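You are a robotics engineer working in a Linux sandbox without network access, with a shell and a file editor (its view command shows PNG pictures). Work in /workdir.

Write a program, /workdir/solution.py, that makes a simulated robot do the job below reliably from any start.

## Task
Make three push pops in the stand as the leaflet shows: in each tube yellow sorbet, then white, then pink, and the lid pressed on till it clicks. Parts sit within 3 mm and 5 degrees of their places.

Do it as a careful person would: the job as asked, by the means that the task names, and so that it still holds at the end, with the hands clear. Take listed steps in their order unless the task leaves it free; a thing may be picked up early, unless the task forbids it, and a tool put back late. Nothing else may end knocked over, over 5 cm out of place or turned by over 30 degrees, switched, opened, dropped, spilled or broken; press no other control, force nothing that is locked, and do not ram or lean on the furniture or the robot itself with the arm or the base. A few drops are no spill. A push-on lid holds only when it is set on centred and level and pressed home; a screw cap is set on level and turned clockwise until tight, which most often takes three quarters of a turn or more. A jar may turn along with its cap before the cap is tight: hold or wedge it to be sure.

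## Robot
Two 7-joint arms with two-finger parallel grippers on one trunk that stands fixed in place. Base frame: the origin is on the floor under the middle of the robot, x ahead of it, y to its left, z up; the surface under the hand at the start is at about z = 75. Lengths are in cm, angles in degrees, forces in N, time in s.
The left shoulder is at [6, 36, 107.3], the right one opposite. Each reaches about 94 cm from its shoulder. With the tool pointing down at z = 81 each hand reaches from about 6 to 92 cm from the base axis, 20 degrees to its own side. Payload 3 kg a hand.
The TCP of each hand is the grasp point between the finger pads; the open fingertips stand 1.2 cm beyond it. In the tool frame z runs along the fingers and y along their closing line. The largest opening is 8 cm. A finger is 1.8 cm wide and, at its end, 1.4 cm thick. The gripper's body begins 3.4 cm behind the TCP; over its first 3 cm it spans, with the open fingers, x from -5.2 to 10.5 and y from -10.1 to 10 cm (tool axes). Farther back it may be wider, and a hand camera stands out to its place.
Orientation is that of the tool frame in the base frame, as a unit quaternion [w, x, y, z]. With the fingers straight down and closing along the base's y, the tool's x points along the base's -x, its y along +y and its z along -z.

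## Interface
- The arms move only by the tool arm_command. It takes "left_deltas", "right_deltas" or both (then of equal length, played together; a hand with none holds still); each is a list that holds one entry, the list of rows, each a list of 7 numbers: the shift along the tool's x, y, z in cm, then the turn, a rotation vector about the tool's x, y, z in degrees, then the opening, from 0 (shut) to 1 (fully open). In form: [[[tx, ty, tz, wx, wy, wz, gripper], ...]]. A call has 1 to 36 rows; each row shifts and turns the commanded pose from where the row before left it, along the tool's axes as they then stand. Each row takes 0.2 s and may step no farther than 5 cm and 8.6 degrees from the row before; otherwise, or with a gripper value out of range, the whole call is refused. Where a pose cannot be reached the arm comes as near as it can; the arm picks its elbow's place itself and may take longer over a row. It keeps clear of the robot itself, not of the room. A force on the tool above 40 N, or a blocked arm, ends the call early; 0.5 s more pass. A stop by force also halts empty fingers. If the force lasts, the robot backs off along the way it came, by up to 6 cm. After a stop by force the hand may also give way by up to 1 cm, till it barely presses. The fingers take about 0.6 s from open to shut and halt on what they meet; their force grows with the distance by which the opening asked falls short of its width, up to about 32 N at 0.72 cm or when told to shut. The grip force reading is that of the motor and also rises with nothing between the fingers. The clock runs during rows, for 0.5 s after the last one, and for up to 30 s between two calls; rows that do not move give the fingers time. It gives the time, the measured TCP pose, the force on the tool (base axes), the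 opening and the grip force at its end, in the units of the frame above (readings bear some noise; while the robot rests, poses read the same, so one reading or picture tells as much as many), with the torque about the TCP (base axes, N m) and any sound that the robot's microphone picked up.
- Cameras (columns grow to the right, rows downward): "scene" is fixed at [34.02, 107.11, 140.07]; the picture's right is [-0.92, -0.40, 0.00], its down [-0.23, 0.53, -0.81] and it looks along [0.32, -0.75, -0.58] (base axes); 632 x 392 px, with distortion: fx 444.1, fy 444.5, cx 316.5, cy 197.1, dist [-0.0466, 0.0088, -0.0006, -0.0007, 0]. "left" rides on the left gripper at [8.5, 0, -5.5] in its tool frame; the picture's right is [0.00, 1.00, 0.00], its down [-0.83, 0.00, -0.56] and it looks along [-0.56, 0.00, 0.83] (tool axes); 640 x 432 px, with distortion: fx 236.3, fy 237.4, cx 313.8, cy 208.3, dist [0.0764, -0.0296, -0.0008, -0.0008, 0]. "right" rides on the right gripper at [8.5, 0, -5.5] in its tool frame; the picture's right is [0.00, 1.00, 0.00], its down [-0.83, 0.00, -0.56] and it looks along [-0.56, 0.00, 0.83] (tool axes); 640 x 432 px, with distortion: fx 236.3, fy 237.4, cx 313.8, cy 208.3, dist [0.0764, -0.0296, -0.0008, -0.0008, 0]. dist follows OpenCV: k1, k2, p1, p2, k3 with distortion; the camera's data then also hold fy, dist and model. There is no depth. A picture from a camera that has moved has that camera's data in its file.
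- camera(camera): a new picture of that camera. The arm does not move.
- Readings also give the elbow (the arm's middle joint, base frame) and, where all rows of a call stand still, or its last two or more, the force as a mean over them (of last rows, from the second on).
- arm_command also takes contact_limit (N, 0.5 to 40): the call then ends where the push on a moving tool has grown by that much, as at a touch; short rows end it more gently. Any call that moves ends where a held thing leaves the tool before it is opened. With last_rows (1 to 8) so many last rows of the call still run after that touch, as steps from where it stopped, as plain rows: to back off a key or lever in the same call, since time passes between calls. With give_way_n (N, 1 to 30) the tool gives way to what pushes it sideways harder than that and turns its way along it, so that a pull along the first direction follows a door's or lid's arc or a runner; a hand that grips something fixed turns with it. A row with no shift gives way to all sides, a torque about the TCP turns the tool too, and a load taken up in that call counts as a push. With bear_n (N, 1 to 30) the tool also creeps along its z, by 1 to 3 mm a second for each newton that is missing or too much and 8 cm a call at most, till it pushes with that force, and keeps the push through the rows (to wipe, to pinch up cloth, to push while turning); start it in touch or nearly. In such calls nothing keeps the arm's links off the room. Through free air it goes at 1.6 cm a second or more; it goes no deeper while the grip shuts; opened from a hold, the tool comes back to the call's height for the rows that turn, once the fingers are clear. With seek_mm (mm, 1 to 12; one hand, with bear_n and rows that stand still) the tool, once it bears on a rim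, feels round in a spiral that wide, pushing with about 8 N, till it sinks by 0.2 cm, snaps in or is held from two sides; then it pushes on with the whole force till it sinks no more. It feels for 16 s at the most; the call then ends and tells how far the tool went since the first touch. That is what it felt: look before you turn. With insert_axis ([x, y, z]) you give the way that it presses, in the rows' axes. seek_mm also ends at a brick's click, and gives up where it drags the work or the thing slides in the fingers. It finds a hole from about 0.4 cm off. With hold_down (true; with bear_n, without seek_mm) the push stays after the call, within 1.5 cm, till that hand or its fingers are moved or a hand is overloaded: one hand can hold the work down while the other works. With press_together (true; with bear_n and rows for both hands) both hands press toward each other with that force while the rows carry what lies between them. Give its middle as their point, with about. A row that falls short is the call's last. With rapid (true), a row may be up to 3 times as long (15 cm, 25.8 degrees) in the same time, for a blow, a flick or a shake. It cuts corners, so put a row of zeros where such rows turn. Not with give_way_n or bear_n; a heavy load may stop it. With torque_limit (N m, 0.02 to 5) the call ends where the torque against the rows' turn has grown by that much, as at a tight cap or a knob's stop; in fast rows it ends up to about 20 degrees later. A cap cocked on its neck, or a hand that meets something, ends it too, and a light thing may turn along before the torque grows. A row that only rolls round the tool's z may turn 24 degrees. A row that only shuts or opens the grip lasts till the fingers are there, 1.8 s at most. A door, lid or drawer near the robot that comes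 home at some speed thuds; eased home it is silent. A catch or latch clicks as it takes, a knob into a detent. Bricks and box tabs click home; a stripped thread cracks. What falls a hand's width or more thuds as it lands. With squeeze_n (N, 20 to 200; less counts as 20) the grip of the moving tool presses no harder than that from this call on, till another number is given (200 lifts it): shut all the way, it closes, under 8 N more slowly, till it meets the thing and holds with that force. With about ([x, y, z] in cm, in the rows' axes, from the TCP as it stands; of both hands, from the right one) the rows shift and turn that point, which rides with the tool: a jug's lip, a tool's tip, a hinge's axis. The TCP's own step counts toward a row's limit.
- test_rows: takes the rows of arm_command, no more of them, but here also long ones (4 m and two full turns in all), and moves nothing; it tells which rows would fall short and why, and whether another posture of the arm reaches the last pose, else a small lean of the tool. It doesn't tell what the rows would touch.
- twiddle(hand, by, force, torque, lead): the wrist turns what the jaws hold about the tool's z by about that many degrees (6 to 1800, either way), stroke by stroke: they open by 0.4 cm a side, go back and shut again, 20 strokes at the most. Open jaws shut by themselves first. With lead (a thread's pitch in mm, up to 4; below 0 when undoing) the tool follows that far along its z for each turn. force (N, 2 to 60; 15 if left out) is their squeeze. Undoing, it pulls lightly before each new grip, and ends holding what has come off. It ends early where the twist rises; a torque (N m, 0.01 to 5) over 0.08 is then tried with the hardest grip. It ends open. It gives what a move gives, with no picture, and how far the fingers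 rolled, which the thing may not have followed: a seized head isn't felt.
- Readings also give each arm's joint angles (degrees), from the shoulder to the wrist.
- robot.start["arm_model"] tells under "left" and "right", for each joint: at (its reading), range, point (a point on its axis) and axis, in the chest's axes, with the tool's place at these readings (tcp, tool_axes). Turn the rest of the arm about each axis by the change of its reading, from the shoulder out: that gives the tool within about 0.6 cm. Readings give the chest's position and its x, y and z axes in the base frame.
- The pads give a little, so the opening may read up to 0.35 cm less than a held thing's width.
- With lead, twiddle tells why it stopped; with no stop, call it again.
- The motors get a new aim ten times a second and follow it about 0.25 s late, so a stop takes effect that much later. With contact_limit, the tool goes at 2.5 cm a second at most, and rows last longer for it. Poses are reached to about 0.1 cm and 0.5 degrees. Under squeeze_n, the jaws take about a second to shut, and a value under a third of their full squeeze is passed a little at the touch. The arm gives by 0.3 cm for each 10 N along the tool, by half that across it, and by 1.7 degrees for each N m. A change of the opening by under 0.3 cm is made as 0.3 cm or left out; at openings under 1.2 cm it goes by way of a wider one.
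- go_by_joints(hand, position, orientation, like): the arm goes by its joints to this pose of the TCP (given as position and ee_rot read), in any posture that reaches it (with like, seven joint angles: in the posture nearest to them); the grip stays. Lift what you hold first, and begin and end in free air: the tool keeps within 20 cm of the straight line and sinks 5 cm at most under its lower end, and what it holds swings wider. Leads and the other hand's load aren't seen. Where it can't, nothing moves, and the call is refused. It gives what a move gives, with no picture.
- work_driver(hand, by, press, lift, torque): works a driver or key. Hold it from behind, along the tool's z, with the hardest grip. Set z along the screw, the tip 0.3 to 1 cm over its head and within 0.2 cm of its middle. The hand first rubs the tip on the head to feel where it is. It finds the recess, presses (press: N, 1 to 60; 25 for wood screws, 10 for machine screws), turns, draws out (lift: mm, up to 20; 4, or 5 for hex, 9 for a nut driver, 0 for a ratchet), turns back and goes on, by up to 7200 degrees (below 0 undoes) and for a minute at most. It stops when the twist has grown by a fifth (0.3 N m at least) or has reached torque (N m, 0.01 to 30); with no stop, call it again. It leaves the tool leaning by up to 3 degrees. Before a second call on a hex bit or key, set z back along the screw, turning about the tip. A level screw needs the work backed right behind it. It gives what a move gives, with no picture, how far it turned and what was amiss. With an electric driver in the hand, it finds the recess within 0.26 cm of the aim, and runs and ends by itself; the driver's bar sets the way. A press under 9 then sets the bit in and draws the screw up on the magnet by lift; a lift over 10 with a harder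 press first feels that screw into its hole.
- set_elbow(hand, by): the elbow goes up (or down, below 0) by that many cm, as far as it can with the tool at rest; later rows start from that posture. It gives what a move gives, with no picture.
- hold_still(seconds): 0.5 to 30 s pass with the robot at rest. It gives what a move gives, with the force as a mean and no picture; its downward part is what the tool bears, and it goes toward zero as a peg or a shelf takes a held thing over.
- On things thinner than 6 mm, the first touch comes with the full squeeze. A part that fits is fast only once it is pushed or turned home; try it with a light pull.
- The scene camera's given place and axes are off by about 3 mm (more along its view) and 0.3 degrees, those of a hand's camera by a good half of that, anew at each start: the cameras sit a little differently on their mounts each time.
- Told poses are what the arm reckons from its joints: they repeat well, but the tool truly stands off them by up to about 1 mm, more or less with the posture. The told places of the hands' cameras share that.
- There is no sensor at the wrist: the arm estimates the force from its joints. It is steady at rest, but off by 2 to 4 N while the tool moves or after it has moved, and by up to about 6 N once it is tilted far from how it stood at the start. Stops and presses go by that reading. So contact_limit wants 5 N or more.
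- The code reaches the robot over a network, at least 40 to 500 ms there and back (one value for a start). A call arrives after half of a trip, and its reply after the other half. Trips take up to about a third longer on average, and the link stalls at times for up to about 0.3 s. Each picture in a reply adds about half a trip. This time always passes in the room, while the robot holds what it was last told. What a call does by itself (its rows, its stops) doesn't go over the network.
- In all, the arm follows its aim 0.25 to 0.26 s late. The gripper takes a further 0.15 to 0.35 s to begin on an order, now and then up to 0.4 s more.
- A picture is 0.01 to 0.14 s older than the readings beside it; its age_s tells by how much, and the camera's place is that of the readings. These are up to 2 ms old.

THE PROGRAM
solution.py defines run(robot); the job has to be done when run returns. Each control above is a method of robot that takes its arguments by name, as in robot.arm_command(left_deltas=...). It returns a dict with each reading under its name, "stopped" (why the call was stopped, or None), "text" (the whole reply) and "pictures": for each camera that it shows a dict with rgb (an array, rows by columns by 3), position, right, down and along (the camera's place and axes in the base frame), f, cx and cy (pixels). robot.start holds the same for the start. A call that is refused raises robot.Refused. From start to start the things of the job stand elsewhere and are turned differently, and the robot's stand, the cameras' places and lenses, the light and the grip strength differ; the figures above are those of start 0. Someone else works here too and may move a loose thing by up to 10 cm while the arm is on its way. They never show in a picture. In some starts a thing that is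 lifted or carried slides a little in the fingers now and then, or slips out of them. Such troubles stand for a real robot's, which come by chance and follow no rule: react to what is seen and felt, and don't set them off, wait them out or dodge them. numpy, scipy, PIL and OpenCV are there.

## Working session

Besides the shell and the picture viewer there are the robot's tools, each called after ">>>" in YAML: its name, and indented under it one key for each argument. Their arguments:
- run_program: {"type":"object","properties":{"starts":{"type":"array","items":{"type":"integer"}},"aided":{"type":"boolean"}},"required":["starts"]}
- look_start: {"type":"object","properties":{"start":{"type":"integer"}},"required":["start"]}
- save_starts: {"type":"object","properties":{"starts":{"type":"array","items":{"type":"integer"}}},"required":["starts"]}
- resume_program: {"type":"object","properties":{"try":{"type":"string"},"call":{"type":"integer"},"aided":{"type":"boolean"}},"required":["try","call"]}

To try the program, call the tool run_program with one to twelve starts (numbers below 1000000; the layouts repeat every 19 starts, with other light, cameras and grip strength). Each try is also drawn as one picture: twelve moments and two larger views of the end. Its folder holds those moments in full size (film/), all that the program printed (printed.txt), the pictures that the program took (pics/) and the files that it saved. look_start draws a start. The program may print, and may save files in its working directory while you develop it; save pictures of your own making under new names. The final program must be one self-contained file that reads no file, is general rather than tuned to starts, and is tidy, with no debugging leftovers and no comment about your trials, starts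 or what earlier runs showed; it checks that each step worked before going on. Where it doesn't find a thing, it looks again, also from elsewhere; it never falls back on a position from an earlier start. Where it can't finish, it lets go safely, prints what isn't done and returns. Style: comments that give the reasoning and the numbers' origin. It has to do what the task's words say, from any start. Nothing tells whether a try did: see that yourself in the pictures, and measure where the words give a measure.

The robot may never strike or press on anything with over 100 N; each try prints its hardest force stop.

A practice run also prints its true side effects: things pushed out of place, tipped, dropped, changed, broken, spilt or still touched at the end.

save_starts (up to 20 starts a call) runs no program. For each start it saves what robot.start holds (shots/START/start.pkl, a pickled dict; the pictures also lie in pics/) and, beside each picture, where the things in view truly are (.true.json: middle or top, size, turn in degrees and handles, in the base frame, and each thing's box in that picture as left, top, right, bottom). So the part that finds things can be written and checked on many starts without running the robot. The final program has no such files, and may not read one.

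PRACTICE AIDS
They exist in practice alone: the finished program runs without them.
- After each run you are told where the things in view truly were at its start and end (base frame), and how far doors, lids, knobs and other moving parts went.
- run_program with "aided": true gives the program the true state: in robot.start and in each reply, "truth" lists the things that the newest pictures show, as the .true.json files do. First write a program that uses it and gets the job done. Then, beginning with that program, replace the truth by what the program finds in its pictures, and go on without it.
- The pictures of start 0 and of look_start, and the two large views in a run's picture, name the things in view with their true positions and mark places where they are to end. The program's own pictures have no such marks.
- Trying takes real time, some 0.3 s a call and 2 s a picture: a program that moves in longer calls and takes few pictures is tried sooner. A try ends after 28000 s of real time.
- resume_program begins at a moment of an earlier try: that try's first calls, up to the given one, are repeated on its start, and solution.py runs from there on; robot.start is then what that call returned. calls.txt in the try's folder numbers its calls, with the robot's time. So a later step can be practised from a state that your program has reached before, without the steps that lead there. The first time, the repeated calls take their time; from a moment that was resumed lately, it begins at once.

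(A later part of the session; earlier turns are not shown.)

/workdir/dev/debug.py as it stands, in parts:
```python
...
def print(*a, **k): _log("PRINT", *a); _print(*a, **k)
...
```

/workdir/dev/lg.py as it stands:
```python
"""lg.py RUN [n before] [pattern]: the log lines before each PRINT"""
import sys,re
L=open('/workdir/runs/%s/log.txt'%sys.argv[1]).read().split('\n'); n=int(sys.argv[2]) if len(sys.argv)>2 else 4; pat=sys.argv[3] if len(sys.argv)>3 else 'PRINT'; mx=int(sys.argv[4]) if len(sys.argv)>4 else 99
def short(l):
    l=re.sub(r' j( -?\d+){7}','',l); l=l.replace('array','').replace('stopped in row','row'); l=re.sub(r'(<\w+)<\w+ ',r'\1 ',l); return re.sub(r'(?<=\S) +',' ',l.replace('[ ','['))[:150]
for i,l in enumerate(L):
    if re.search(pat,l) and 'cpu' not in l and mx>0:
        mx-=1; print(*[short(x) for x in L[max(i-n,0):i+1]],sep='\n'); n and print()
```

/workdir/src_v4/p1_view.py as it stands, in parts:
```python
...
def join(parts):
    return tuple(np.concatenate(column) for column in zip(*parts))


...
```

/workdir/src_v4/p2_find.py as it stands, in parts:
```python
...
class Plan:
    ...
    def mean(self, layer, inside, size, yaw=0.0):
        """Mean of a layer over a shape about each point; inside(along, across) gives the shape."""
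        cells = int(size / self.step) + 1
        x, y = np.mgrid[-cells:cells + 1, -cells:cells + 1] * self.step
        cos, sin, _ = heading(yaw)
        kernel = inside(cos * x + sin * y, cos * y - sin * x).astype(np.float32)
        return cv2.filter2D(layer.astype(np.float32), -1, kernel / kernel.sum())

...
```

>>> run_program:
  starts: [49,50,51,52,53,54,55,56,57,58]
  aided: true

```text
start 49: the program ran to its end; ended at 817 s after 564 calls; force stops 0; side effects: none; picture: runs/025_start49/film.png
truly, at the start (base frame, cm): push pop stand middle [56.2, 36.3, 78.9], turned 77.0 degrees; push pop tube middle [65.7, 74.5, 78.0], turned -105.0 degrees; passion fruit sorbet round middle [61.7, 14.0, 76.5], turned -82.0 degrees; coconut sorbet round middle [68.6, 14.9, 76.5], turned -82.0 degrees; raspberry sorbet round middle [75.5, 15.9, 76.5], turned -82.0 degrees; push pop tube middle [63.8, 67.5, 78.0], turned -105.0 degrees; passion fruit sorbet round middle [62.6, 7.0, 76.5], turned -82.0 degrees; coconut sorbet round middle [69.6, 8.0, 76.5], turned -82.0 degrees; raspberry sorbet round middle [76.5, 9.0, 76.5], turned -82.0 degrees; push pop tube middle [61.9, 60.6, 78.0], turned -105.0 degrees; passion fruit sorbet round middle [63.6, 0.1, 76.5], turned -82.0 degrees; coconut sorbet round middle [70.5, 1.1, 76.5], turned -82.0 degrees; raspberry sorbet round middle [77.5, 2.0, 76.5], turned -82.0 degrees; push pop lid middle [80.5, 63.1, 75.7], turned -83.0 degrees; push pop lid middle [72.0, 44.9, 75.7], turned 48.0 degrees; push pop lid middle [75.8, 33.2, 75.7], turned -86.0 degrees
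truly, at the end (base frame, cm): push pop stand middle [56.2, 36.3, 78.9], turned 77.0 degrees; push pop tube middle [57.9, 43.6, 83.1], turned -123.0 degrees; passion fruit sorbet round middle [54.5, 28.9, 84.4], turned -77.0 degrees; coconut sorbet round middle [54.7, 28.9, 86.5], turned -80.0 degrees; raspberry sorbet round middle [54.7, 29.0, 88.7], turned -81.0 degrees; push pop tube middle [56.2, 36.2, 83.1], turned -125.0 degrees; passion fruit sorbet round middle [56.1, 36.1, 84.4], turned -58.0 degrees; coconut sorbet round middle [56.2, 36.1, 86.5], turned -65.0 degrees; raspberry sorbet round middle [56.3, 36.2, 88.7], turned -84.0 degrees; push pop tube middle [54.6, 28.9, 83.1], turned -50.0 degrees; passion fruit sorbet round middle [58.0, 43.7, 84.4], turned -69.0 degrees; coconut sorbet round middle [57.9, 43.5, 86.5], turned -68.0 degrees; raspberry sorbet round middle [57.9, 43.5, 88.7], turned -68.0 degrees; push pop lid middle [57.9, 43.6, 89.8], turned -84.0 degrees; push pop lid middle [54.6, 28.9, 89.8], turned 35.0 degrees; push pop lid middle [56.2, 36.2, 89.8], turned -69.0 degrees
pink sorbet for place 2, attempt 1: the pink sorbet is not where it was
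cpu 77 pics 122

start 50: the program ran to its end; ended at 975 s after 614 calls; force stops 0; side effects: none; picture: runs/025_start50/film.png
truly, at the start (base frame, cm): push pop stand middle [47.9, 31.5, 78.9], turned -75.0 degrees; push pop tube middle [68.6, 61.6, 78.0], turned -97.0 degrees; passion fruit sorbet round middle [52.7, 1.9, 76.5], turned -84.0 degrees; coconut sorbet round middle [59.6, 2.7, 76.5], turned -84.0 degrees; raspberry sorbet round middle [66.6, 3.5, 76.5], turned -84.0 degrees; push pop tube middle [67.8, 54.4, 78.0], turned -97.0 degrees; passion fruit sorbet round middle [53.5, -5.0, 76.5], turned -84.0 degrees; coconut sorbet round middle [60.4, -4.2, 76.5], turned -84.0 degrees; raspberry sorbet round middle [67.4, -3.5, 76.5], turned -84.0 degrees; push pop tube middle [67.0, 47.3, 78.0], turned -97.0 degrees; passion fruit sorbet round middle [54.2, -12.0, 76.5], turned -84.0 degrees; coconut sorbet round middle [61.2, -11.2, 76.5], turned -84.0 degrees; raspberry sorbet round middle [68.2, -10.4, 76.5], turned -84.0 degrees; push pop lid middle [63.1, 35.5, 75.7], turned -120.0 degrees; push pop lid middle [75.5, 29.2, 75.7], turned 112.0 degrees; push pop lid middle [70.3, 13.2, 75.7], turned 178.0 degrees
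truly, at the end (base frame, cm): push pop stand middle [47.9, 31.5, 78.9], turned -75.0 degrees; push pop tube middle [49.7, 24.3, 83.1], turned -34.0 degrees; passion fruit sorbet round middle [46.0, 38.9, 84.4], turned -43.0 degrees; coconut sorbet round middle [45.9, 38.9, 86.5], turned -40.0 degrees; raspberry sorbet round middle [46.0, 38.8, 88.7], turned -39.0 degrees; push pop tube middle [47.8, 31.5, 83.1], turned -20.0 degrees; passion fruit sorbet round middle [47.9, 31.6, 84.4], turned -17.0 degrees; coconut sorbet round middle [47.9, 31.6, 86.5], turned -41.0 degrees; raspberry sorbet round middle [47.8, 31.5, 88.7], turned -40.0 degrees; push pop tube middle [46.0, 38.7, 83.1], turned 117.0 degrees; passion fruit sorbet round middle [49.7, 24.3, 84.4], turned -24.0 degrees; coconut sorbet round middle [49.8, 24.3, 86.5], turned -25.0 degrees; raspberry sorbet round middle [49.7, 24.4, 88.7], turned -39.0 degrees; push pop lid middle [46.0, 38.7, 89.8], turned -119.0 degrees; push pop lid middle [47.8, 31.5, 89.8], turned 96.0 degrees; push pop lid middle [49.7, 24.3, 89.8], turned -153.0 degrees
lid for place 2, attempt 1: the fingers met something on the way to the lid
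lid for place 3, attempt 1: the fingers met something on the way to the lid
cpu 91 pics 132

start 51: the program ran to its end; ended at 624 s after 555 calls; force stops 0; side effects: none; picture: runs/025_start51/film.png
truly, at the start (base frame, cm): push pop stand middle [59.1, 26.0, 78.9], turned -4.0 degrees; push pop tube middle [69.3, 61.3, 78.0], turned -88.0 degrees; passion fruit sorbet round middle [48.9, 9.8, 76.5], turned -89.0 degrees; coconut sorbet round middle [55.9, 9.9, 76.5], turned -89.0 degrees; raspberry sorbet round middle [62.8, 10.0, 76.5], turned -89.0 degrees; push pop tube middle [69.6, 54.1, 78.0], turned -88.0 degrees; passion fruit sorbet round middle [49.0, 2.8, 76.5], turned -89.0 degrees; coconut sorbet round middle [56.0, 2.9, 76.5], turned -89.0 degrees; raspberry sorbet round middle [63.0, 3.0, 76.5], turned -89.0 degrees; push pop tube middle [69.9, 46.9, 78.0], turned -88.0 degrees; passion fruit sorbet round middle [49.1, -4.2, 76.5], turned -89.0 degrees; coconut sorbet round middle [56.1, -4.1, 76.5], turned -89.0 degrees; raspberry sorbet round middle [63.1, -4.0, 76.5], turned -89.0 degrees; push pop lid middle [62.4, 36.6, 75.7], turned 1.0 degrees; push pop lid middle [45.3, 37.9, 75.7], turned 146.0 degrees; push pop lid middle [74.6, 11.2, 75.7], turned -125.0 degrees
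truly, at the end (base frame, cm): push pop stand middle [59.1, 25.9, 78.9], turned -4.0 degrees; push pop tube middle [66.6, 25.5, 83.1], turned 173.0 degrees; passion fruit sorbet round middle [51.6, 26.4, 84.4], turned -150.0 degrees; coconut sorbet round middle [51.6, 26.3, 86.5], turned -123.0 degrees; raspberry sorbet round middle [51.7, 26.5, 88.7], turned -136.0 degrees; push pop tube middle [59.1, 25.9, 83.1], turned 159.0 degrees; passion fruit sorbet round middle [59.2, 25.9, 84.4], turned -134.0 degrees; coconut sorbet round middle [59.1, 26.0, 86.5], turned -158.0 degrees; raspberry sorbet round middle [59.2, 26.0, 88.7], turned -151.0 degrees; push pop tube middle [51.6, 26.4, 83.1], turned -172.0 degrees; passion fruit sorbet round middle [66.6, 25.6, 84.4], turned -141.0 degrees; coconut sorbet round middle [66.5, 25.6, 86.5], turned -142.0 degrees; raspberry sorbet round middle [66.7, 25.5, 88.7], turned -153.0 degrees; push pop lid middle [59.1, 25.9, 89.8], turned 27.0 degrees; push pop lid middle [51.6, 26.4, 89.8], turned 98.0 degrees; push pop lid middle [66.6, 25.5, 89.8], turned -173.0 degrees
white sorbet for place 1, attempt 1: the white sorbet sits badly in the fingers
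cpu 86 pics 122

start 52: the program ran to its end; ended at 594 s after 526 calls; force stops 0; side effects: none; picture: runs/025_start52/film.png
truly, at the start (base frame, cm): push pop stand middle [52.4, 32.3, 78.9], turned 25.0 degrees; push pop tube middle [55.5, 68.5, 78.0], turned -86.0 degrees; passion fruit sorbet round middle [47.6, 4.9, 76.5], turned -82.0 degrees; coconut sorbet round middle [54.6, 5.9, 76.5], turned -82.0 degrees; raspberry sorbet round middle [61.5, 6.9, 76.5], turned -82.0 degrees; push pop tube middle [56.0, 61.3, 78.0], turned -86.0 degrees; passion fruit sorbet round middle [48.6, -2.0, 76.5], turned -82.0 degrees; coconut sorbet round middle [55.5, -1.0, 76.5], turned -82.0 degrees; raspberry sorbet round middle [62.5, 0.0, 76.5], turned -82.0 degrees; push pop tube middle [56.4, 54.1, 78.0], turned -86.0 degrees; passion fruit sorbet round middle [49.6, -8.9, 76.5], turned -82.0 degrees; coconut sorbet round middle [56.5, -8.0, 76.5], turned -82.0 degrees; raspberry sorbet round middle [63.5, -7.0, 76.5], turned -82.0 degrees; push pop lid middle [70.2, 45.6, 75.7], turned -91.0 degrees; push pop lid middle [75.7, 34.9, 75.7], turned -132.0 degrees; push pop lid middle [75.2, 24.3, 75.7], turned 120.0 degrees
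truly, at the end (base frame, cm): push pop stand middle [52.4, 32.3, 78.9], turned 25.0 degrees; push pop tube middle [59.2, 35.4, 83.1], turned -158.0 degrees; passion fruit sorbet round middle [45.7, 29.0, 84.4], turned -117.0 degrees; coconut sorbet round middle [45.7, 29.1, 86.5], turned -120.0 degrees; raspberry sorbet round middle [45.7, 29.0, 88.7], turned -118.0 degrees; push pop tube middle [52.4, 32.3, 83.1], turned -165.0 degrees; passion fruit sorbet round middle [52.2, 32.3, 84.4], turned -98.0 degrees; coconut sorbet round middle [52.3, 32.3, 86.5], turned -122.0 degrees; raspberry sorbet round middle [52.4, 32.4, 88.7], turned -116.0 degrees; push pop tube middle [45.6, 29.1, 83.1], turned -163.0 degrees; passion fruit sorbet round middle [59.2, 35.3, 84.4], turned -104.0 degrees; coconut sorbet round middle [59.2, 35.5, 86.5], turned -101.0 degrees; raspberry sorbet round middle [59.3, 35.5, 88.7], turned -119.0 degrees; push pop lid middle [45.6, 29.1, 89.8], turned -138.0 degrees; push pop lid middle [52.4, 32.3, 89.8], turned -151.0 degrees; push pop lid middle [59.2, 35.4, 89.8], turned 114.0 degrees
cpu 64 pics 114

start 53: the program ran to its end; ended at 856 s after 664 calls; force stops 0; side effects: none; picture: runs/025_start53/film.png
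truly, at the start (base frame, cm): push pop stand middle [55.3, 25.6, 78.9], turned -84.0 degrees; push pop tube middle [61.0, 59.4, 78.0], turned -74.0 degrees; passion fruit sorbet round middle [50.0, 1.0, 76.5], turned -76.0 degrees; coconut sorbet round middle [56.8, 2.7, 76.5], turned -76.0 degrees; raspberry sorbet round middle [63.6, 4.4, 76.5], turned -76.0 degrees; push pop tube middle [62.9, 52.5, 78.0], turned -74.0 degrees; passion fruit sorbet round middle [51.7, -5.8, 76.5], turned -76.0 degrees; coconut sorbet round middle [58.5, -4.1, 76.5], turned -76.0 degrees; raspberry sorbet round middle [65.3, -2.4, 76.5], turned -76.0 degrees; push pop tube middle [64.8, 45.6, 78.0], turned -74.0 degrees; passion fruit sorbet round middle [53.4, -12.6, 76.5], turned -76.0 degrees; coconut sorbet round middle [60.2, -10.9, 76.5], turned -76.0 degrees; raspberry sorbet round middle [67.0, -9.2, 76.5], turned -76.0 degrees; push pop lid middle [78.4, 42.8, 75.7], turned -99.0 degrees; push pop lid middle [67.5, 32.2, 75.7], turned 84.0 degrees; push pop lid middle [73.0, 16.7, 75.7], turned -7.0 degrees
truly, at the end (base frame, cm): push pop stand middle [55.4, 25.6, 78.9], turned -84.0 degrees; push pop tube middle [56.1, 18.2, 83.1], turned -44.0 degrees; passion fruit sorbet round middle [54.7, 33.0, 84.4], turned -27.0 degrees; coconut sorbet round middle [54.6, 33.0, 86.5], turned -32.0 degrees; raspberry sorbet round middle [54.6, 33.0, 88.7], turned -40.0 degrees; push pop tube middle [54.6, 33.1, 83.1], turned -43.0 degrees; passion fruit sorbet round middle [55.5, 25.7, 84.4], turned -24.0 degrees; coconut sorbet round middle [55.4, 25.6, 86.5], turned -21.0 degrees; push pop tube middle [55.3, 25.6, 83.1], turned -42.0 degrees; passion fruit sorbet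 round middle [56.1, 18.3, 84.4], turned -26.0 degrees; coconut sorbet round middle [56.2, 18.2, 86.5], turned -23.0 degrees; push pop lid middle [56.1, 18.2, 89.8], turned -124.0 degrees; push pop lid middle [54.6, 33.1, 89.8], turned 10.0 degrees; push pop lid middle [55.3, 25.6, 89.8], turned -15.0 degrees; basket hoop middle [61.0, -40.0, 75.8], turned -90.0 degrees; pulp bag middle [75.0, -39.5, 78.1], turned 0.0 degrees
lid for place 1, attempt 1: the left arm stopped: stopped in row 7 (left hand): the held thing left the tool; the commanded pose is now the measured one
lid for place 1, attempt 2: the stand is not where it was
cpu 108 pics 143

start 54: the program ran to its end; ended at 673 s after 533 calls; force stops 0; side effects: none; picture: runs/025_start54/film.png
truly, at the start (base frame, cm): push pop stand middle [64.1, 25.7, 78.9], turned -97.0 degrees; push pop tube middle [74.5, 60.9, 78.0], turned -78.0 degrees; passion fruit sorbet round middle [59.8, 3.6, 76.5], turned -88.0 degrees; coconut sorbet round middle [66.8, 3.8, 76.5], turned -88.0 degrees; raspberry sorbet round middle [73.8, 4.0, 76.5], turned -88.0 degrees; push pop tube middle [76.0, 53.8, 78.0], turned -78.0 degrees; passion fruit sorbet round middle [60.1, -3.4, 76.5], turned -88.0 degrees; coconut sorbet round middle [67.1, -3.2, 76.5], turned -88.0 degrees; raspberry sorbet round middle [74.1, -3.0, 76.5], turned -88.0 degrees; push pop tube middle [77.6, 46.8, 78.0], turned -78.0 degrees; passion fruit sorbet round middle [60.3, -10.4, 76.5], turned -88.0 degrees; coconut sorbet round middle [67.3, -10.2, 76.5], turned -88.0 degrees; raspberry sorbet round middle [74.3, -10.0, 76.5], turned -88.0 degrees; push pop lid middle [78.0, 37.3, 75.7], turned -109.0 degrees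; push pop lid middle [81.1, 26.7, 75.7], turned -20.0 degrees; push pop lid middle [76.8, 15.5, 75.7], turned -136.0 degrees
truly, at the end (base frame, cm): push pop stand middle [64.1, 25.7, 78.9], turned -97.0 degrees; push pop tube middle [63.2, 18.3, 83.1], turned -72.0 degrees; passion fruit sorbet round middle [65.2, 33.1, 84.4], turned -34.0 degrees; coconut sorbet round middle [65.1, 33.1, 86.5], turned -64.0 degrees; raspberry sorbet round middle [65.0, 33.1, 88.7], turned -63.0 degrees; push pop tube middle [65.0, 33.1, 83.1], turned -57.0 degrees; passion fruit sorbet round middle [64.1, 25.5, 84.4], turned -65.0 degrees; coconut sorbet round middle [64.0, 25.5, 86.5], turned -64.0 degrees; raspberry sorbet round middle [64.1, 25.6, 88.7], turned -64.0 degrees; push pop tube middle [64.1, 25.6, 83.1], turned -57.0 degrees; passion fruit sorbet round middle [63.3, 18.2, 84.4], turned -47.0 degrees; coconut sorbet round middle [63.1, 18.3, 86.5], turned -65.0 degrees; raspberry sorbet round middle [63.3, 18.3, 88.7], turned -66.0 degrees; push pop lid middle [65.0, 33.1, 89.8], turned -72.0 degrees; push pop lid middle [63.2, 18.3, 89.8], turned -56.0 degrees; push pop lid middle [64.1, 25.6, 89.8], turned -69.0 degrees
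cpu 65 pics 114

start 55: the program ran to its end; ended at 994 s after 738 calls; force stops 0; side effects: none; picture: runs/025_start55/film.png
truly, at the start (base frame, cm): push pop stand middle [57.8, 33.7, 78.9], turned -29.0 degrees; push pop tube middle [59.6, 67.0, 78.0], turned -114.0 degrees; passion fruit sorbet round middle [46.5, 8.3, 76.5], turned -60.0 degrees; coconut sorbet round middle [52.5, 11.8, 76.5], turned -60.0 degrees; raspberry sorbet round middle [58.5, 15.4, 76.5], turned -60.0 degrees; push pop tube middle [56.6, 60.4, 78.0], turned -114.0 degrees; passion fruit sorbet round middle [50.0, 2.2, 76.5], turned -60.0 degrees; coconut sorbet round middle [56.0, 5.8, 76.5], turned -60.0 degrees; raspberry sorbet round middle [62.1, 9.3, 76.5], turned -60.0 degrees; push pop tube middle [53.6, 53.9, 78.0], turned -114.0 degrees; passion fruit sorbet round middle [53.5, -3.8, 76.5], turned -60.0 degrees; coconut sorbet round middle [59.6, -0.3, 76.5], turned -60.0 degrees; raspberry sorbet round middle [65.6, 3.3, 76.5], turned -60.0 degrees; push pop lid middle [78.1, 44.1, 75.7], turned -86.0 degrees; push pop lid middle [77.7, 33.9, 75.7], turned -119.0 degrees; push pop lid middle [77.5, 24.4, 75.7], turned -42.0 degrees
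truly, at the end (base frame, cm): push pop stand middle [61.1, 28.8, 78.9], turned -25.0 degrees; push pop tube middle [61.0, 28.8, 83.1], turned 1.0 degrees; passion fruit sorbet round middle [54.3, 31.8, 84.4], turned 28.0 degrees; coconut sorbet round middle [54.4, 32.0, 86.5], turned 35.0 degrees; raspberry sorbet round middle [54.4, 32.1, 88.7], turned -38.0 degrees; push pop tube middle [67.9, 25.7, 83.1], turned 152.0 degrees; passion fruit sorbet round middle [60.9, 28.9, 84.4], turned 33.0 degrees; coconut sorbet round middle [61.1, 28.9, 86.5], turned 33.0 degrees; raspberry sorbet round middle [61.1, 28.8, 88.7], turned 33.0 degrees; push pop tube middle [54.3, 32.0, 83.1], turned -14.0 degrees; passion fruit sorbet round middle [67.9, 25.6, 84.4], turned 45.0 degrees; coconut sorbet round middle [68.0, 25.6, 86.5], turned 37.0 degrees; raspberry sorbet round middle [68.0, 25.8, 88.7], turned 34.0 degrees; push pop lid middle [61.0, 28.8, 89.8], turned -51.0 degrees; push pop lid middle [54.3, 32.0, 89.8], turned -85.0 degrees; push pop lid middle [77.5, 24.4, 75.7], turned -42.0 degrees
tube for place 1, attempt 1: the stand is not where it was
lid for place 3, attempt 1: the right arm has no clear way
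lid for place 3, attempt 2: the right arm has no clear way
lid for place 3, attempt 3: the right arm has no clear way
lid for place 3, attempt 4: the right arm has no clear way
lid for place 3, attempt 5: the right arm has no clear way
lid for place 3, attempt 6: the right arm has no clear way
lid for place 3, attempt 7: the right arm has no clear way
Not done: pop 3 lacks its lid and what follows.
cpu 183 pics 164

start 56: the program ran to its end; ended at 765 s after 577 calls; force stops 0; side effects: none; picture: runs/025_start56/film.png
truly, at the start (base frame, cm): push pop stand middle [48.8, 38.9, 78.9], turned 174.0 degrees; push pop tube middle [64.2, 68.0, 78.0], turned -126.0 degrees; passion fruit sorbet round middle [51.6, 2.2, 76.5], turned -71.0 degrees; coconut sorbet round middle [58.2, 4.5, 76.5], turned -71.0 degrees; raspberry sorbet round middle [64.8, 6.8, 76.5], turned -71.0 degrees; push pop tube middle [59.9, 62.2, 78.0], turned -126.0 degrees; passion fruit sorbet round middle [53.9, -4.4, 76.5], turned -71.0 degrees; coconut sorbet round middle [60.5, -2.1, 76.5], turned -71.0 degrees; raspberry sorbet round middle [67.2, 0.2, 76.5], turned -71.0 degrees; push pop tube middle [55.7, 56.4, 78.0], turned -126.0 degrees; passion fruit sorbet round middle [56.2, -11.1, 76.5], turned -71.0 degrees; coconut sorbet round middle [62.9, -8.7, 76.5], turned -71.0 degrees; raspberry sorbet round middle [69.5, -6.4, 76.5], turned -71.0 degrees; push pop lid middle [73.5, 39.9, 75.7], turned 100.0 degrees; push pop lid middle [56.5, 20.1, 75.7], turned -44.0 degrees; push pop lid middle [68.4, 23.8, 75.7], turned 180.0 degrees
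truly, at the end (base frame, cm): push pop stand middle [48.8, 38.9, 78.9], turned 174.0 degrees; push pop tube middle [56.2, 38.2, 83.1], turned 171.0 degrees; passion fruit sorbet round middle [48.8, 39.1, 84.4], turned 52.0 degrees; coconut sorbet round middle [41.4, 39.5, 86.5], turned 50.0 degrees; raspberry sorbet round middle [41.4, 39.6, 88.7], turned 46.0 degrees; push pop tube middle [48.7, 39.0, 83.1], turned 170.0 degrees; passion fruit sorbet round middle [41.4, 39.5, 84.4], turned 60.0 degrees; coconut sorbet round middle [48.6, 39.0, 86.5], turned 42.0 degrees; raspberry sorbet round middle [48.7, 39.1, 88.7], turned 42.0 degrees; push pop tube middle [41.4, 39.6, 83.1], turned -174.0 degrees; passion fruit sorbet round middle [56.2, 38.0, 84.4], turned 59.0 degrees; coconut sorbet round middle [56.2, 38.2, 86.5], turned 58.0 degrees; raspberry sorbet round middle [56.2, 38.2, 88.7], turned 51.0 degrees; push pop lid middle [56.2, 38.2, 89.8], turned 154.0 degrees; push pop lid middle [41.4, 39.6, 89.8], turned 26.0 degrees; push pop lid middle [48.7, 39.0, 89.8], turned -113.0 degrees
yellow sorbet for place 1, attempt 1: the left arm stopped: stopped in row 5 (left hand): the held thing left the tool; the commanded pose is now the measured one
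cpu 78 pics 124

start 57: the program ran to its end; ended at 677 s after 574 calls; force stops 0; side effects: none; picture: runs/025_start57/film.png
truly, at the start (base frame, cm): push pop stand middle [58.9, 37.0, 78.9], turned 53.0 degrees; push pop tube middle [72.1, 70.2, 78.0], turned -90.0 degrees; passion fruit sorbet round middle [59.9, 10.7, 76.5], turned -67.0 degrees; coconut sorbet round middle [66.3, 13.4, 76.5], turned -67.0 degrees; raspberry sorbet round middle [72.8, 16.1, 76.5], turned -67.0 degrees; push pop tube middle [72.1, 63.0, 78.0], turned -90.0 degrees; passion fruit sorbet round middle [62.6, 4.3, 76.5], turned -67.0 degrees; coconut sorbet round middle [69.0, 7.0, 76.5], turned -67.0 degrees; raspberry sorbet round middle [75.5, 9.7, 76.5], turned -67.0 degrees; push pop tube middle [72.1, 55.8, 78.0], turned -90.0 degrees; passion fruit sorbet round middle [65.2, -2.2, 76.5], turned -67.0 degrees; coconut sorbet round middle [71.7, 0.5, 76.5], turned -67.0 degrees; raspberry sorbet round middle [78.2, 3.2, 76.5], turned -67.0 degrees; push pop lid middle [85.2, 61.9, 75.7], turned -67.0 degrees; push pop lid middle [50.0, 58.2, 75.7], turned 122.0 degrees; push pop lid middle [77.2, 41.9, 75.7], turned 82.0 degrees
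truly, at the end (base frame, cm): push pop stand middle [58.9, 37.0, 78.9], turned 53.0 degrees; push pop tube middle [63.4, 42.9, 83.1], turned -130.0 degrees; passion fruit sorbet round middle [54.4, 30.9, 84.4], turned -75.0 degrees; coconut sorbet round middle [54.3, 31.0, 86.5], turned -85.0 degrees; raspberry sorbet round middle [54.4, 30.9, 88.7], turned -88.0 degrees; push pop tube middle [58.8, 36.9, 83.1], turned -143.0 degrees; passion fruit sorbet round middle [58.9, 36.8, 84.4], turned -73.0 degrees; coconut sorbet round middle [58.9, 37.0, 86.5], turned -77.0 degrees; raspberry sorbet round middle [58.8, 36.8, 88.7], turned -89.0 degrees; push pop tube middle [54.4, 31.0, 83.1], turned -130.0 degrees; passion fruit sorbet round middle [63.5, 43.0, 84.4], turned -74.0 degrees; coconut sorbet round middle [63.4, 42.9, 86.5], turned -74.0 degrees; raspberry sorbet round middle [63.5, 42.9, 88.7], turned -74.0 degrees; push pop lid middle [63.4, 42.9, 89.8], turned -87.0 degrees; push pop lid middle [54.4, 31.0, 89.8], turned 86.0 degrees; push pop lid middle [58.8, 36.9, 89.8], turned 48.0 degrees
lid for place 1, attempt 1: the lid did not go over the rim
cpu 80 pics 124

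start 58: the program ran to its end; ended at 641 s after 564 calls; force stops 0; side effects: none; picture: runs/025_start58/film.png
truly, at the start (base frame, cm): push pop stand middle [55.5, 27.2, 78.9], turned -107.0 degrees; push pop tube middle [60.6, 61.6, 78.0], turned -83.0 degrees; passion fruit sorbet round middle [53.4, 3.5, 76.5], turned -120.0 degrees; coconut sorbet round middle [59.4, -0.1, 76.5], turned -120.0 degrees; raspberry sorbet round middle [65.5, -3.6, 76.5], turned -120.0 degrees; push pop tube middle [61.5, 54.4, 78.0], turned -83.0 degrees; passion fruit sorbet round middle [49.9, -2.6, 76.5], turned -120.0 degrees; coconut sorbet round middle [55.9, -6.1, 76.5], turned -120.0 degrees; raspberry sorbet round middle [61.9, -9.6, 76.5], turned -120.0 degrees; push pop tube middle [62.5, 47.3, 78.0], turned -83.0 degrees; passion fruit sorbet round middle [46.3, -8.6, 76.5], turned -120.0 degrees; coconut sorbet round middle [52.4, -12.1, 76.5], turned -120.0 degrees; raspberry sorbet round middle [58.4, -15.7, 76.5], turned -120.0 degrees; push pop lid middle [76.4, 38.8, 75.7], turned 4.0 degrees; push pop lid middle [69.8, 26.6, 75.7], turned -114.0 degrees; push pop lid middle [73.8, 16.1, 75.7], turned 109.0 degrees
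truly, at the end (base frame, cm): push pop stand middle [55.5, 27.2, 78.9], turned -108.0 degrees; push pop tube middle [57.8, 34.4, 83.1], turned -126.0 degrees; passion fruit sorbet round middle [53.2, 20.0, 84.4], turned -109.0 degrees; coconut sorbet round middle [53.4, 20.1, 86.5], turned -107.0 degrees; raspberry sorbet round middle [53.3, 20.1, 88.7], turned -107.0 degrees; push pop tube middle [55.5, 27.2, 83.1], turned -125.0 degrees; coconut sorbet round middle [55.5, 27.1, 86.5], turned -105.0 degrees; push pop tube middle [53.2, 20.1, 83.1], turned -139.0 degrees; passion fruit sorbet round middle [55.4, 27.4, 84.4], turned -125.0 degrees; coconut sorbet round middle [57.7, 34.3, 86.5], turned -94.0 degrees; push pop lid middle [55.5, 27.2, 89.8], turned 17.0 degrees; push pop lid middle [53.2, 20.1, 89.8], turned -175.0 degrees; push pop lid middle [57.8, 34.4, 89.8], turned 137.0 degrees; basket hoop middle [61.0, -40.0, 75.8], turned -90.0 degrees; pulp bag middle [75.0, -39.5, 78.1], turned 0.0 degrees; tube rest middle [63.9, 54.7, 75.6], turned -83.0 degrees
yellow sorbet for place 2, attempt 1: the yellow sorbet is not where it was
cpu 78 pics 123
```

```bash
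cd /workdir/dev; for r in 49 51 58; do echo "## $r"; python3 lg.py 025_start$r 4 PRINT; done; echo "## 50"; python3 lg.py 025_start50 5 PRINT;  echo "## 57"; python3 lg.py 025_start57 12 PRINT
```

```text
## 49
 549.1 LOOK 81 rise<in_place [60.35 27.57 98.2 ] yaw -13 lean -0 off [-0.08 -0.04 0. ]
 549.1 seated pink sorbet -0.05 err [-0.02 -0.04 -0.03] tilt 0
 549.1 === ADD pink sorbet 1
 554.9 LOOK 82 sight<take [76.66 8.98 84.34] yaw -15 lean -0 off [-0.01 0.05 -0.02]
 554.9 PRINT pink sorbet for place 2, attempt 1: the pink sorbet is not where it was

## 51
 330.0 LOOK 56 sight_load<take [55.94 10.03 84.56] yaw -30 lean 0 off [-0.03 0. -0.04]
 330.0 held white sorbet [-0.01 0.01 2.14] ax -0.0 d [-0.01 0.01 -0.01] s 0.81 err [0.15 0.13 -0. ] tilt 0
 335.1 LOOK 57 sight_load<sight_stand [51.79 26.49 95.9 ] yaw -93 lean -0 off [0.11 -0.08 0.06]
 335.1 held white sorbet [-0.03 0. 2.13] ax -0.2 d [-0.03 0. -0.02] s 0.53 err [-0.01 0.07 0.05] tilt 0
 335.1 PRINT white sorbet for place 1, attempt 1: the white sorbet sits badly in the fingers

## 58
 264.8 === ADD yellow sorbet 1
 268.6 LOOK 40 sight<take [49.74 -2.75 84.29] yaw -45 lean -0 off [-0.03 -0.02 -0. ]
 268.6 sight yellow sorbet [49.89 -2.59 75.34] d [0.12 0.13 0.2 ] s 0.71 err [-0.01 0.01 -0.09] tilt 0
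 271.0 LOOK 41 sight<take [49.89 -2.58 80.09] yaw -45 lean 0 off [-0. 0.01 0.1 ]
 271.0 PRINT yellow sorbet for place 2, attempt 1: the yellow sorbet is not where it was

## 50
 752.0 LOOK 102 sight<take [70.47 13.36 83.5 ] yaw -15 lean -0 off [0.02 0.14 -0.03]
 752.0 sight lid [70.33 13.28 75.11] d [-0.12 0.06 0.08] s 0.89 err [0.03 0.08 0.06] tilt 0
 756.6 LOOK 103 sight<take [70.35 13.22 79.11] yaw -15 lean -0 off [0.02 -0.06 0. ]
 756.6 sight lid [70.31 13.3 75.08] d [-0.02 0.02 -0.03] s 0.89 err [0.01 0.1 0.03] tilt 0
 761.2 play feel<take 6 [70.31, 13.23, 77.34] F [-1.1, -0.5, 2.6] w 7.03 0.3 row 6 (left hand): the force on the tool changed 
 761.2 PRINT lid for place 2, attempt 1: the fingers met something on the way to the lid

 861.0 LOOK 117 sight<take [70.36 13.18 83.57] yaw -15 lean -0 off [-0.06 -0.04 0.07]
 861.0 sight lid [70.34 13.28 75.12] d [-0.08 0.06 0.12] s 0.88 err [0.04 0.08 0.07] tilt 0
 864.9 LOOK 118 sight<take [70.39 13.24 79.12] yaw -15 lean 0 off [0.05 -0.04 -0. ]
 864.9 sight lid [70.33 13.32 75.1 ] d [-0.02 0.04 -0.03] s 0.88 err [0.03 0.12 0.05] tilt 0
 869.3 play feel<take 6 [70.36, 13.32, 77.33] F [0.2, 0.6, 0.3] w 7.0 0.2 row 6 (left hand): the force on the tool changed 
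 869.3 PRINT lid for place 3, attempt 1: the fingers met something on the way to the lid

## 57
 528.0 held lid [0.02 0.02 1.55] ax -0.1 d [0.03 0.02 -0.01] s 0.94 err [-0.19 -0.01 0.03] tilt 0
 532.4 LOOK 99 sight_load<sight_stand [54.31 30.99 95.24] yaw -7 lean -0 off [0.03 -0.06 -0.01]
 532.4 held lid [-0.03 0.02 1.55] ax -0.1 d [-0.03 0.02 -0.01] s 0.97 err [-0.06 0.12 0.04] tilt 0
 532.4 stand [58.91 37.05] 52.7 s 0.86 ('err', ([0.11, 0.05]))
 534.7 LOOK 100 sight_load<sight_stand [54.3 31.11 92.36] yaw -7 lean -0 off [-0.03 0.05 0.01]
 534.7 held lid [-0.01 0.03 1.56] ax -0.1 d [-0.01 0.03 -0. ] s 0.90 err [-0.09 0.14 0.05] tilt 0
 534.7 stand [59. 36.95] 53.4 s 0.57 ('err', ([0.2 , -0.05]))
 536.9 play go<come_to_mouth 1 [54.58, 30.85, 92.06] F [0.4, -0.8, 0.8] w 5.29 25.5 
 542.5 play feel<press 29 [54.66, 30.95, 90.39] F [0.5, -0.6, 1.4] w 5.33 26.5 row 25 (left hand): the force on the tool changed 
 543.3 play go<press 1 [54.61, 30.86, 90.43] F [1.3, -0.5, 2.2] w 5.33 25.9 
 543.3 LOOK 101 sight_load<put_lid [54.6 30.86 90.43] yaw -7 lean -0 off [-0.06 -0.09 -0.06]
 543.3 held lid [0.76 0.02 0.16] ax 16.9 d [0.77 0.02 -1.39] s 0.72 err [-0.57 0.15 0.49] tilt 18
 543.3 PRINT lid for place 1, attempt 1: the lid did not go over the rim
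```

```bash
cd /workdir/dev; echo "## 53"; python3 lg.py 025_start53 7 PRINT; echo "## 56"; python3 lg.py 025_start56 6 PRINT; grep -h "LOOK" ../runs/025_*/log.txt | python3 -c "
import sys,re,numpy as np
o=np.array([[float(x) for x in re.search(r'off \[([^]]*)\]',l)[1].split()] for l in sys.stdin]); n=np.linalg.norm(o,axis=1); print(len(o),o.mean(0),np.percentile(n,[50,90,99,100]))"
```

```text
## 53
 571.9 LOOK 97 sight<take [67.68 32.14 79.28] yaw 0 lean -20 off [0. -0.04 -0. ]
 571.9 sight lid [67.46 32.2 75.12] d [-0.04 0.02 0.07] s 0.89 err [-0.04 0. 0.07] tilt 0
 575.1 play feel<take 5 [67.59, 32.2, 76.84] F [-0.5, -0.3, -0.7] w 6.96 0.1 
 576.9 play set_opening<close_to 1 [67.58, 32.17, 76.84] F [-0.5, -0.6, -0.9] w 5.25 27.2 
 578.6 LOOK 98 sight_load<take [67.61 32.2 83.82] yaw 0 lean -20 off [-0.03 -0. -0.03]
 578.6 held lid [-0.48 0. 1.68] ax -20.0 d [0.01 0. 0.02] s 0.90 err [-0.02 -0. 0.03] tilt 0
 582.7 play go<start 9 [58.59, 32.83, 97.03] F [-0.2, -0.3, -1.0] w 0.0 20.8 row 7 (left hand): the held thing left the tool; thud
 582.7 PRINT lid for place 1, attempt 1: the left arm stopped: row 7 (left hand): the held thing left the tool; the commanded pose is now the measured

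 641.6 play feel<take 6 [64.1, 27.99, 76.78] F [-0.3, -0.6, -4.1] w 7.03 0.0 
 643.6 play set_opening<close_to 1 [64.09, 28.01, 76.79] F [-0.3, -0.7, -4.0] w 5.22 27.2 
 645.3 LOOK 109 sight_load<take [64.08 27.96 83.77] yaw 15 lean -38 off [0.04 -0.04 -0.03]
 645.3 held lid [-0.69 0.02 1.6 ] ax -38.5 d [0.14 0.02 -0.02] s 0.96 err [-0.06 -0.04 0.03] tilt 0
 649.6 LOOK 110 sight_load<sight_stand [54.96 33.34 95.39] yaw 35 lean -38 off [-0.02 0.06 0. ]
 649.6 held lid [-0.76 -0.03 1.68] ax -37.9 d [0.07 -0.03 0.06] s 0.98 err [0.02 -0.05 0.25] tilt 1
 649.6 stand [55.44 24.72] -84.4 s 0.00 ('err', ([0.14, -0.88]))
 649.6 PRINT lid for place 1, attempt 2: the stand is not where it was

## 56
 270.2 sight yellow sorbet [51.55 2.19 75.36] d [0.01 0.07 0.26] s 0.80 err [-0.05 -0.01 -0.06] tilt 0
 273.1 LOOK 34 sight<take [51.6 2.18 80.04] yaw -30 lean 0 off [0.05 -0.01 0.03]
 273.1 sight yellow sorbet [51.55 2.21 75.41] d [0. 0.02 0.04] s 0.80 err [-0.05 0.01 -0.02] tilt 0
 276.4 play feel<take 5 [51.51, 2.28, 77.5] F [-0.6, -2.4, 2.0] w 5.51 0.0 
 277.9 play set_opening<close_to 1 [51.52, 2.28, 77.51] F [-0.7, -2.5, 2.1] w 4.07 1.9 
 279.6 play go<take 5 [51.56, 2.26, 84.52] F [-1.2, -1.3, 0.7] w 4.0 0.0 row 5 (left hand): the held thing left the tool; 
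 279.6 PRINT yellow sorbet for place 1, attempt 1: the left arm stopped: row 5 (left hand): the held thing left the tool; the commanded pose is now th

1282 [-0.00024181 -0.0024415  -0.00193448] [0.07874008 0.1583982  0.25173647 0.40816663]
```

```bash
cd /workdir/dev; sed -n 60,66p ../runs/025_start52/calls.txt | cut -c1-250; cat ../runs/025_*/log.txt | grep LOOK | python3 -c "
import sys,re,numpy as np,collections
L=list(sys.stdin)
o=np.array([[float(x) for x in re.search(r'off \[([^]]*)\]',l)[1].split()] for l in L]); w=[l.split()[3].split('<')[:2] for l in L]; w=['<'.join(x) for x in w]
D=collections.defaultdict(list)
for i in range(1,len(L)): D[w[i-1]+' > '+w[i]].append((o[i-1],o[i]))
for k,v in D.items():
    v=np.array(v)
    if len(v)>25: print(k,len(v),'sd prev',v[:,0,:2].std().round(3),'sd',v[:,1,:2].std().round(3),'corr',np.corrcoef(v[:,0,:2].ravel(),v[:,1,:2].ravel())[0,1].round(2))
"
```

```text
60 87.4 s arm_command
61 89.1 s arm_command
62 90.9 s arm_command
63 92.0 s hold_still
64 92.2 s camera
65 94.0 s test_rows
66 99.4 s arm_command
look<survey > look<survey 140 sd prev 0.076 sd 0.07 corr -0.08
sight<take > sight<take 155 sd prev 0.073 sd 0.042 corr -0.25
sight<take > sight_load<take 151 sd prev 0.042 sd 0.041 corr -0.37
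sight_load<take > sight_load<regrasp_tube 30 sd prev 0.041 sd 0.048 corr -0.13
sight_load<regrasp_tube > sight_load<regrasp_tube 30 sd prev 0.048 sd 0.05 corr -0.22
sight_load<regrasp_tube > sight_load<sight_stand 30 sd prev 0.05 sd 0.085 corr -0.13
sight_load<sight_stand > sight_load<put_tube 30 sd prev 0.085 sd 0.063 corr 0.0
sight_load<put_tube > rise<in_place 30 sd prev 0.063 sd 0.056 corr -0.04
rise<in_place > sight<take 144 sd prev 0.051 sd 0.073 corr -0.18
sight_load<take > sight_load<sight_stand 120 sd prev 0.041 sd 0.072 corr -0.15
sight_load<sight_stand > sight_load<sight_stand 120 sd prev 0.071 sd 0.037 corr -0.15
sight_load<sight_stand > sight_load<put_round 90 sd prev 0.035 sd 0.036 corr -0.47
sight_load<put_round > rise<in_place 90 sd prev 0.036 sd 0.045 corr -0.41
sight_load<sight_stand > rise<in_place 29 sd prev 0.044 sd 0.055 corr 0.02
```

```bash
cd /workdir/dev; cat rv.py; cat i4.py; grep SURVEY ../runs/025_start55/log.txt | cut -c1-220 | head -3; python3 rv.py 025_start49 82; cp ../view/a.png ../view/a1.png; python3 rv.py 025_start58 41;  cp ../view/a.png ../view/a2.png; python3 rv.py 025_start51 57; cp ../view/a.png ../view/a3.png; python3 rv.py 025_start53 110; python3 -c "
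from PIL import Image
I=[Image.open('/workdir/view/%s.png'%n).convert('RGB').resize((640,432)) for n in ('a1','a2','a3','a')]
o=Image.new('RGB',(1280,864))
for i,m in enumerate(I): o.paste(m,(640*(i%2),432*(i//2)))
o.save('/workdir/view/b.png')"
```

```text
from vlib import *
from PIL import Image
class Run:
    def __init__(s,name):
        s.dir='/workdir/runs/'+name; s.V=pickle.load(open(s.dir+'/views.pkl','rb'))
        s.files=[f for f in sorted(glob.glob(s.dir+'/pics/*.png'),key=lambda f:int(f.split('/')[-1].split('_')[0])) if not f.split('/')[-1].startswith('000_')]
    def view(s,i):
        d=s.V[i]; pic=dict(d['pic'],rgb=np.array(Image.open(s.files[i]).convert('RGB')))
        v=View(pic,d['tcp'],d['axes'],d['opening'],d['mount']); v.d=d; v.truth=d['truth']
        K={k.name:k for k in KINDS}; v.load=d['load'] and Part(K[d['load'][0]],*d['load'][1:]); v.stand=d['stand'] and Stand(*d['stand']); rm=Room(); rm.pops=[[K[n] for n in p] for p in d['pops']]; v.filled=rm.fills()
        return v
if __name__=='__main__':
    ims=[]
    for a in sys.argv[1:]:
        if '_start' in a: r=Run(a); continue
        v=r.view(int(a)); o=[]
        if v.load: o.append(v.load.moved(v.tcp,v.tool_axes).outline(v.eye))
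        if v.stand: o.append(stand_outline(v.stand.centre,v.stand.yaw,v.filled,v.eye))
        ims.append(draw(v,o,1,None,a+' '+v.d['who'][:24]))
    sheet(ims,'a',cols=min(3,len(ims)) if len(ims)!=4 else 2)
from rv import *
import collections
KEY={"tube":"pop tube","yellow sorbet":"passion","white sorbet":"coconut","pink sorbet":"raspberry","lid":"lid"}
def tstand(v):
    t=[t for t in v.truth if 'stand' in t['name']]
    return t and Stand(at_height(t[0]['centre'],STAND_TOP),v.stand.yaw+(t[0]['yaw']-v.stand.yaw+90)%180-90)
def ttube(v):
    T=[t for t in v.truth if t['name']=='push pop tube' and t['tilt']<10]
    return T and np.array(min(T,key=lambda t:apart(t['centre'],v.tcp))['centre'])
def tload(v):
    T=[t for t in v.truth if KEY[v.load.kind.name] in t['name']]
    return T and min(T,key=lambda t:np.linalg.norm(t['centre']-v.tcp))
def local(v,e):
    h=unit(np.cross(v.tool_axes[:,1],UP)); return np.array([e@h,e@np.cross(UP,h),e[2]])
def views(names,cond):
    for n in names:
        r=Run(n)
        for i,d in enumerate(r.V):
            if cond(d): v=r.view(i); v.tag='%s:%d'%(n,i); v.run=n; yield v
RUNS=['019_start1','019_start2','021_start0','021_start2','021_start8']
if __name__=='__main__':
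    E=collections.defaultdict(list)
    base=stand_outline
    def variant(r,h,keep=True):
        def f(centre,yaw,filled,eye):
            P,T,vis=base(centre,yaw,filled,eye); P=P.copy(); vis=vis.copy(); k=len(STAND_EDGES[0])
            for i,has in enumerate(filled):
                n=48 if has else 20
                if has:
                    c=Stand(centre,yaw).hole(i); P[k:k+n]=c+(P[k:k+n]-c)*r/TUBE_RADIUS+h*UP; vis[k:k+n]&=keep
                k+=n
            return P,T,vis
        return f
    VAR={'base':base,'none':variant(1,0,False),'2.19/.1':variant(2.19,.1),'2.25/0':variant(2.25,0)}
    for v in views(RUNS,lambda d:'sight_stand' in d['who'] and d['load']):
        v.hide(v.load.moved(v.tcp,v.tool_axes).points()); s0=tstand(v)
        if not s0: continue
        i=min(range(3),key=lambda i:apart(s0.hole(i),v.tcp)); tt=s0.hole(i) if v.load.kind is TUBE else ttube(v)
        for name,f in VAR.items():
            stand_outline=f; globals()['stand_outline']=f
            import vlib; vlib.stand_outline=f
            s=measure_stand(v,v.stand,v.filled)
            E[v.run,name].append([*local(v,s.hole(i)-at_height(tt,STAND_TOP))[:2],s.support])
    for k,e in E.items():
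        e=np.array(e); print(k,len(e),'mean',e.mean(0).round(2),'sd',e.std(0).round(2),'max',np.abs(e).max(0)[:2].round(2),'minsup %.2f'%e[:,2].min())
  45.3 SURVEY Stand(centre=array([57.81, 33.74, 82.8 ]), yaw=np.float64(-28.803918458229134), support=1.0) Leaflet(foot=array([83.73, 33.45, 75.  ]), yaw=np.float64(0.0)) mount [ 0.13  0.04 -0.26  0.03 -0.09 -0.04]
 131.1 SURVEY Stand(centre=array([61.11, 28.51, 82.8 ]), yaw=np.float64(-24.681535913113446), support=np.float64(0.8344303205501691)) Leaflet(foot=array([83.73, 33.45, 75.  ]), yaw=np.float64(0.0)) mount [ 0.13  0.04 -0.
 267.5 SURVEY Stand(centre=array([61.17, 28.64, 82.8 ]), yaw=np.float64(-24.723254707607797), support=np.float64(0.878868579798835)) Leaflet(foot=array([83.73, 33.45, 75.  ]), yaw=np.float64(0.0)) mount [ 0.13  0.04 -0.2
```

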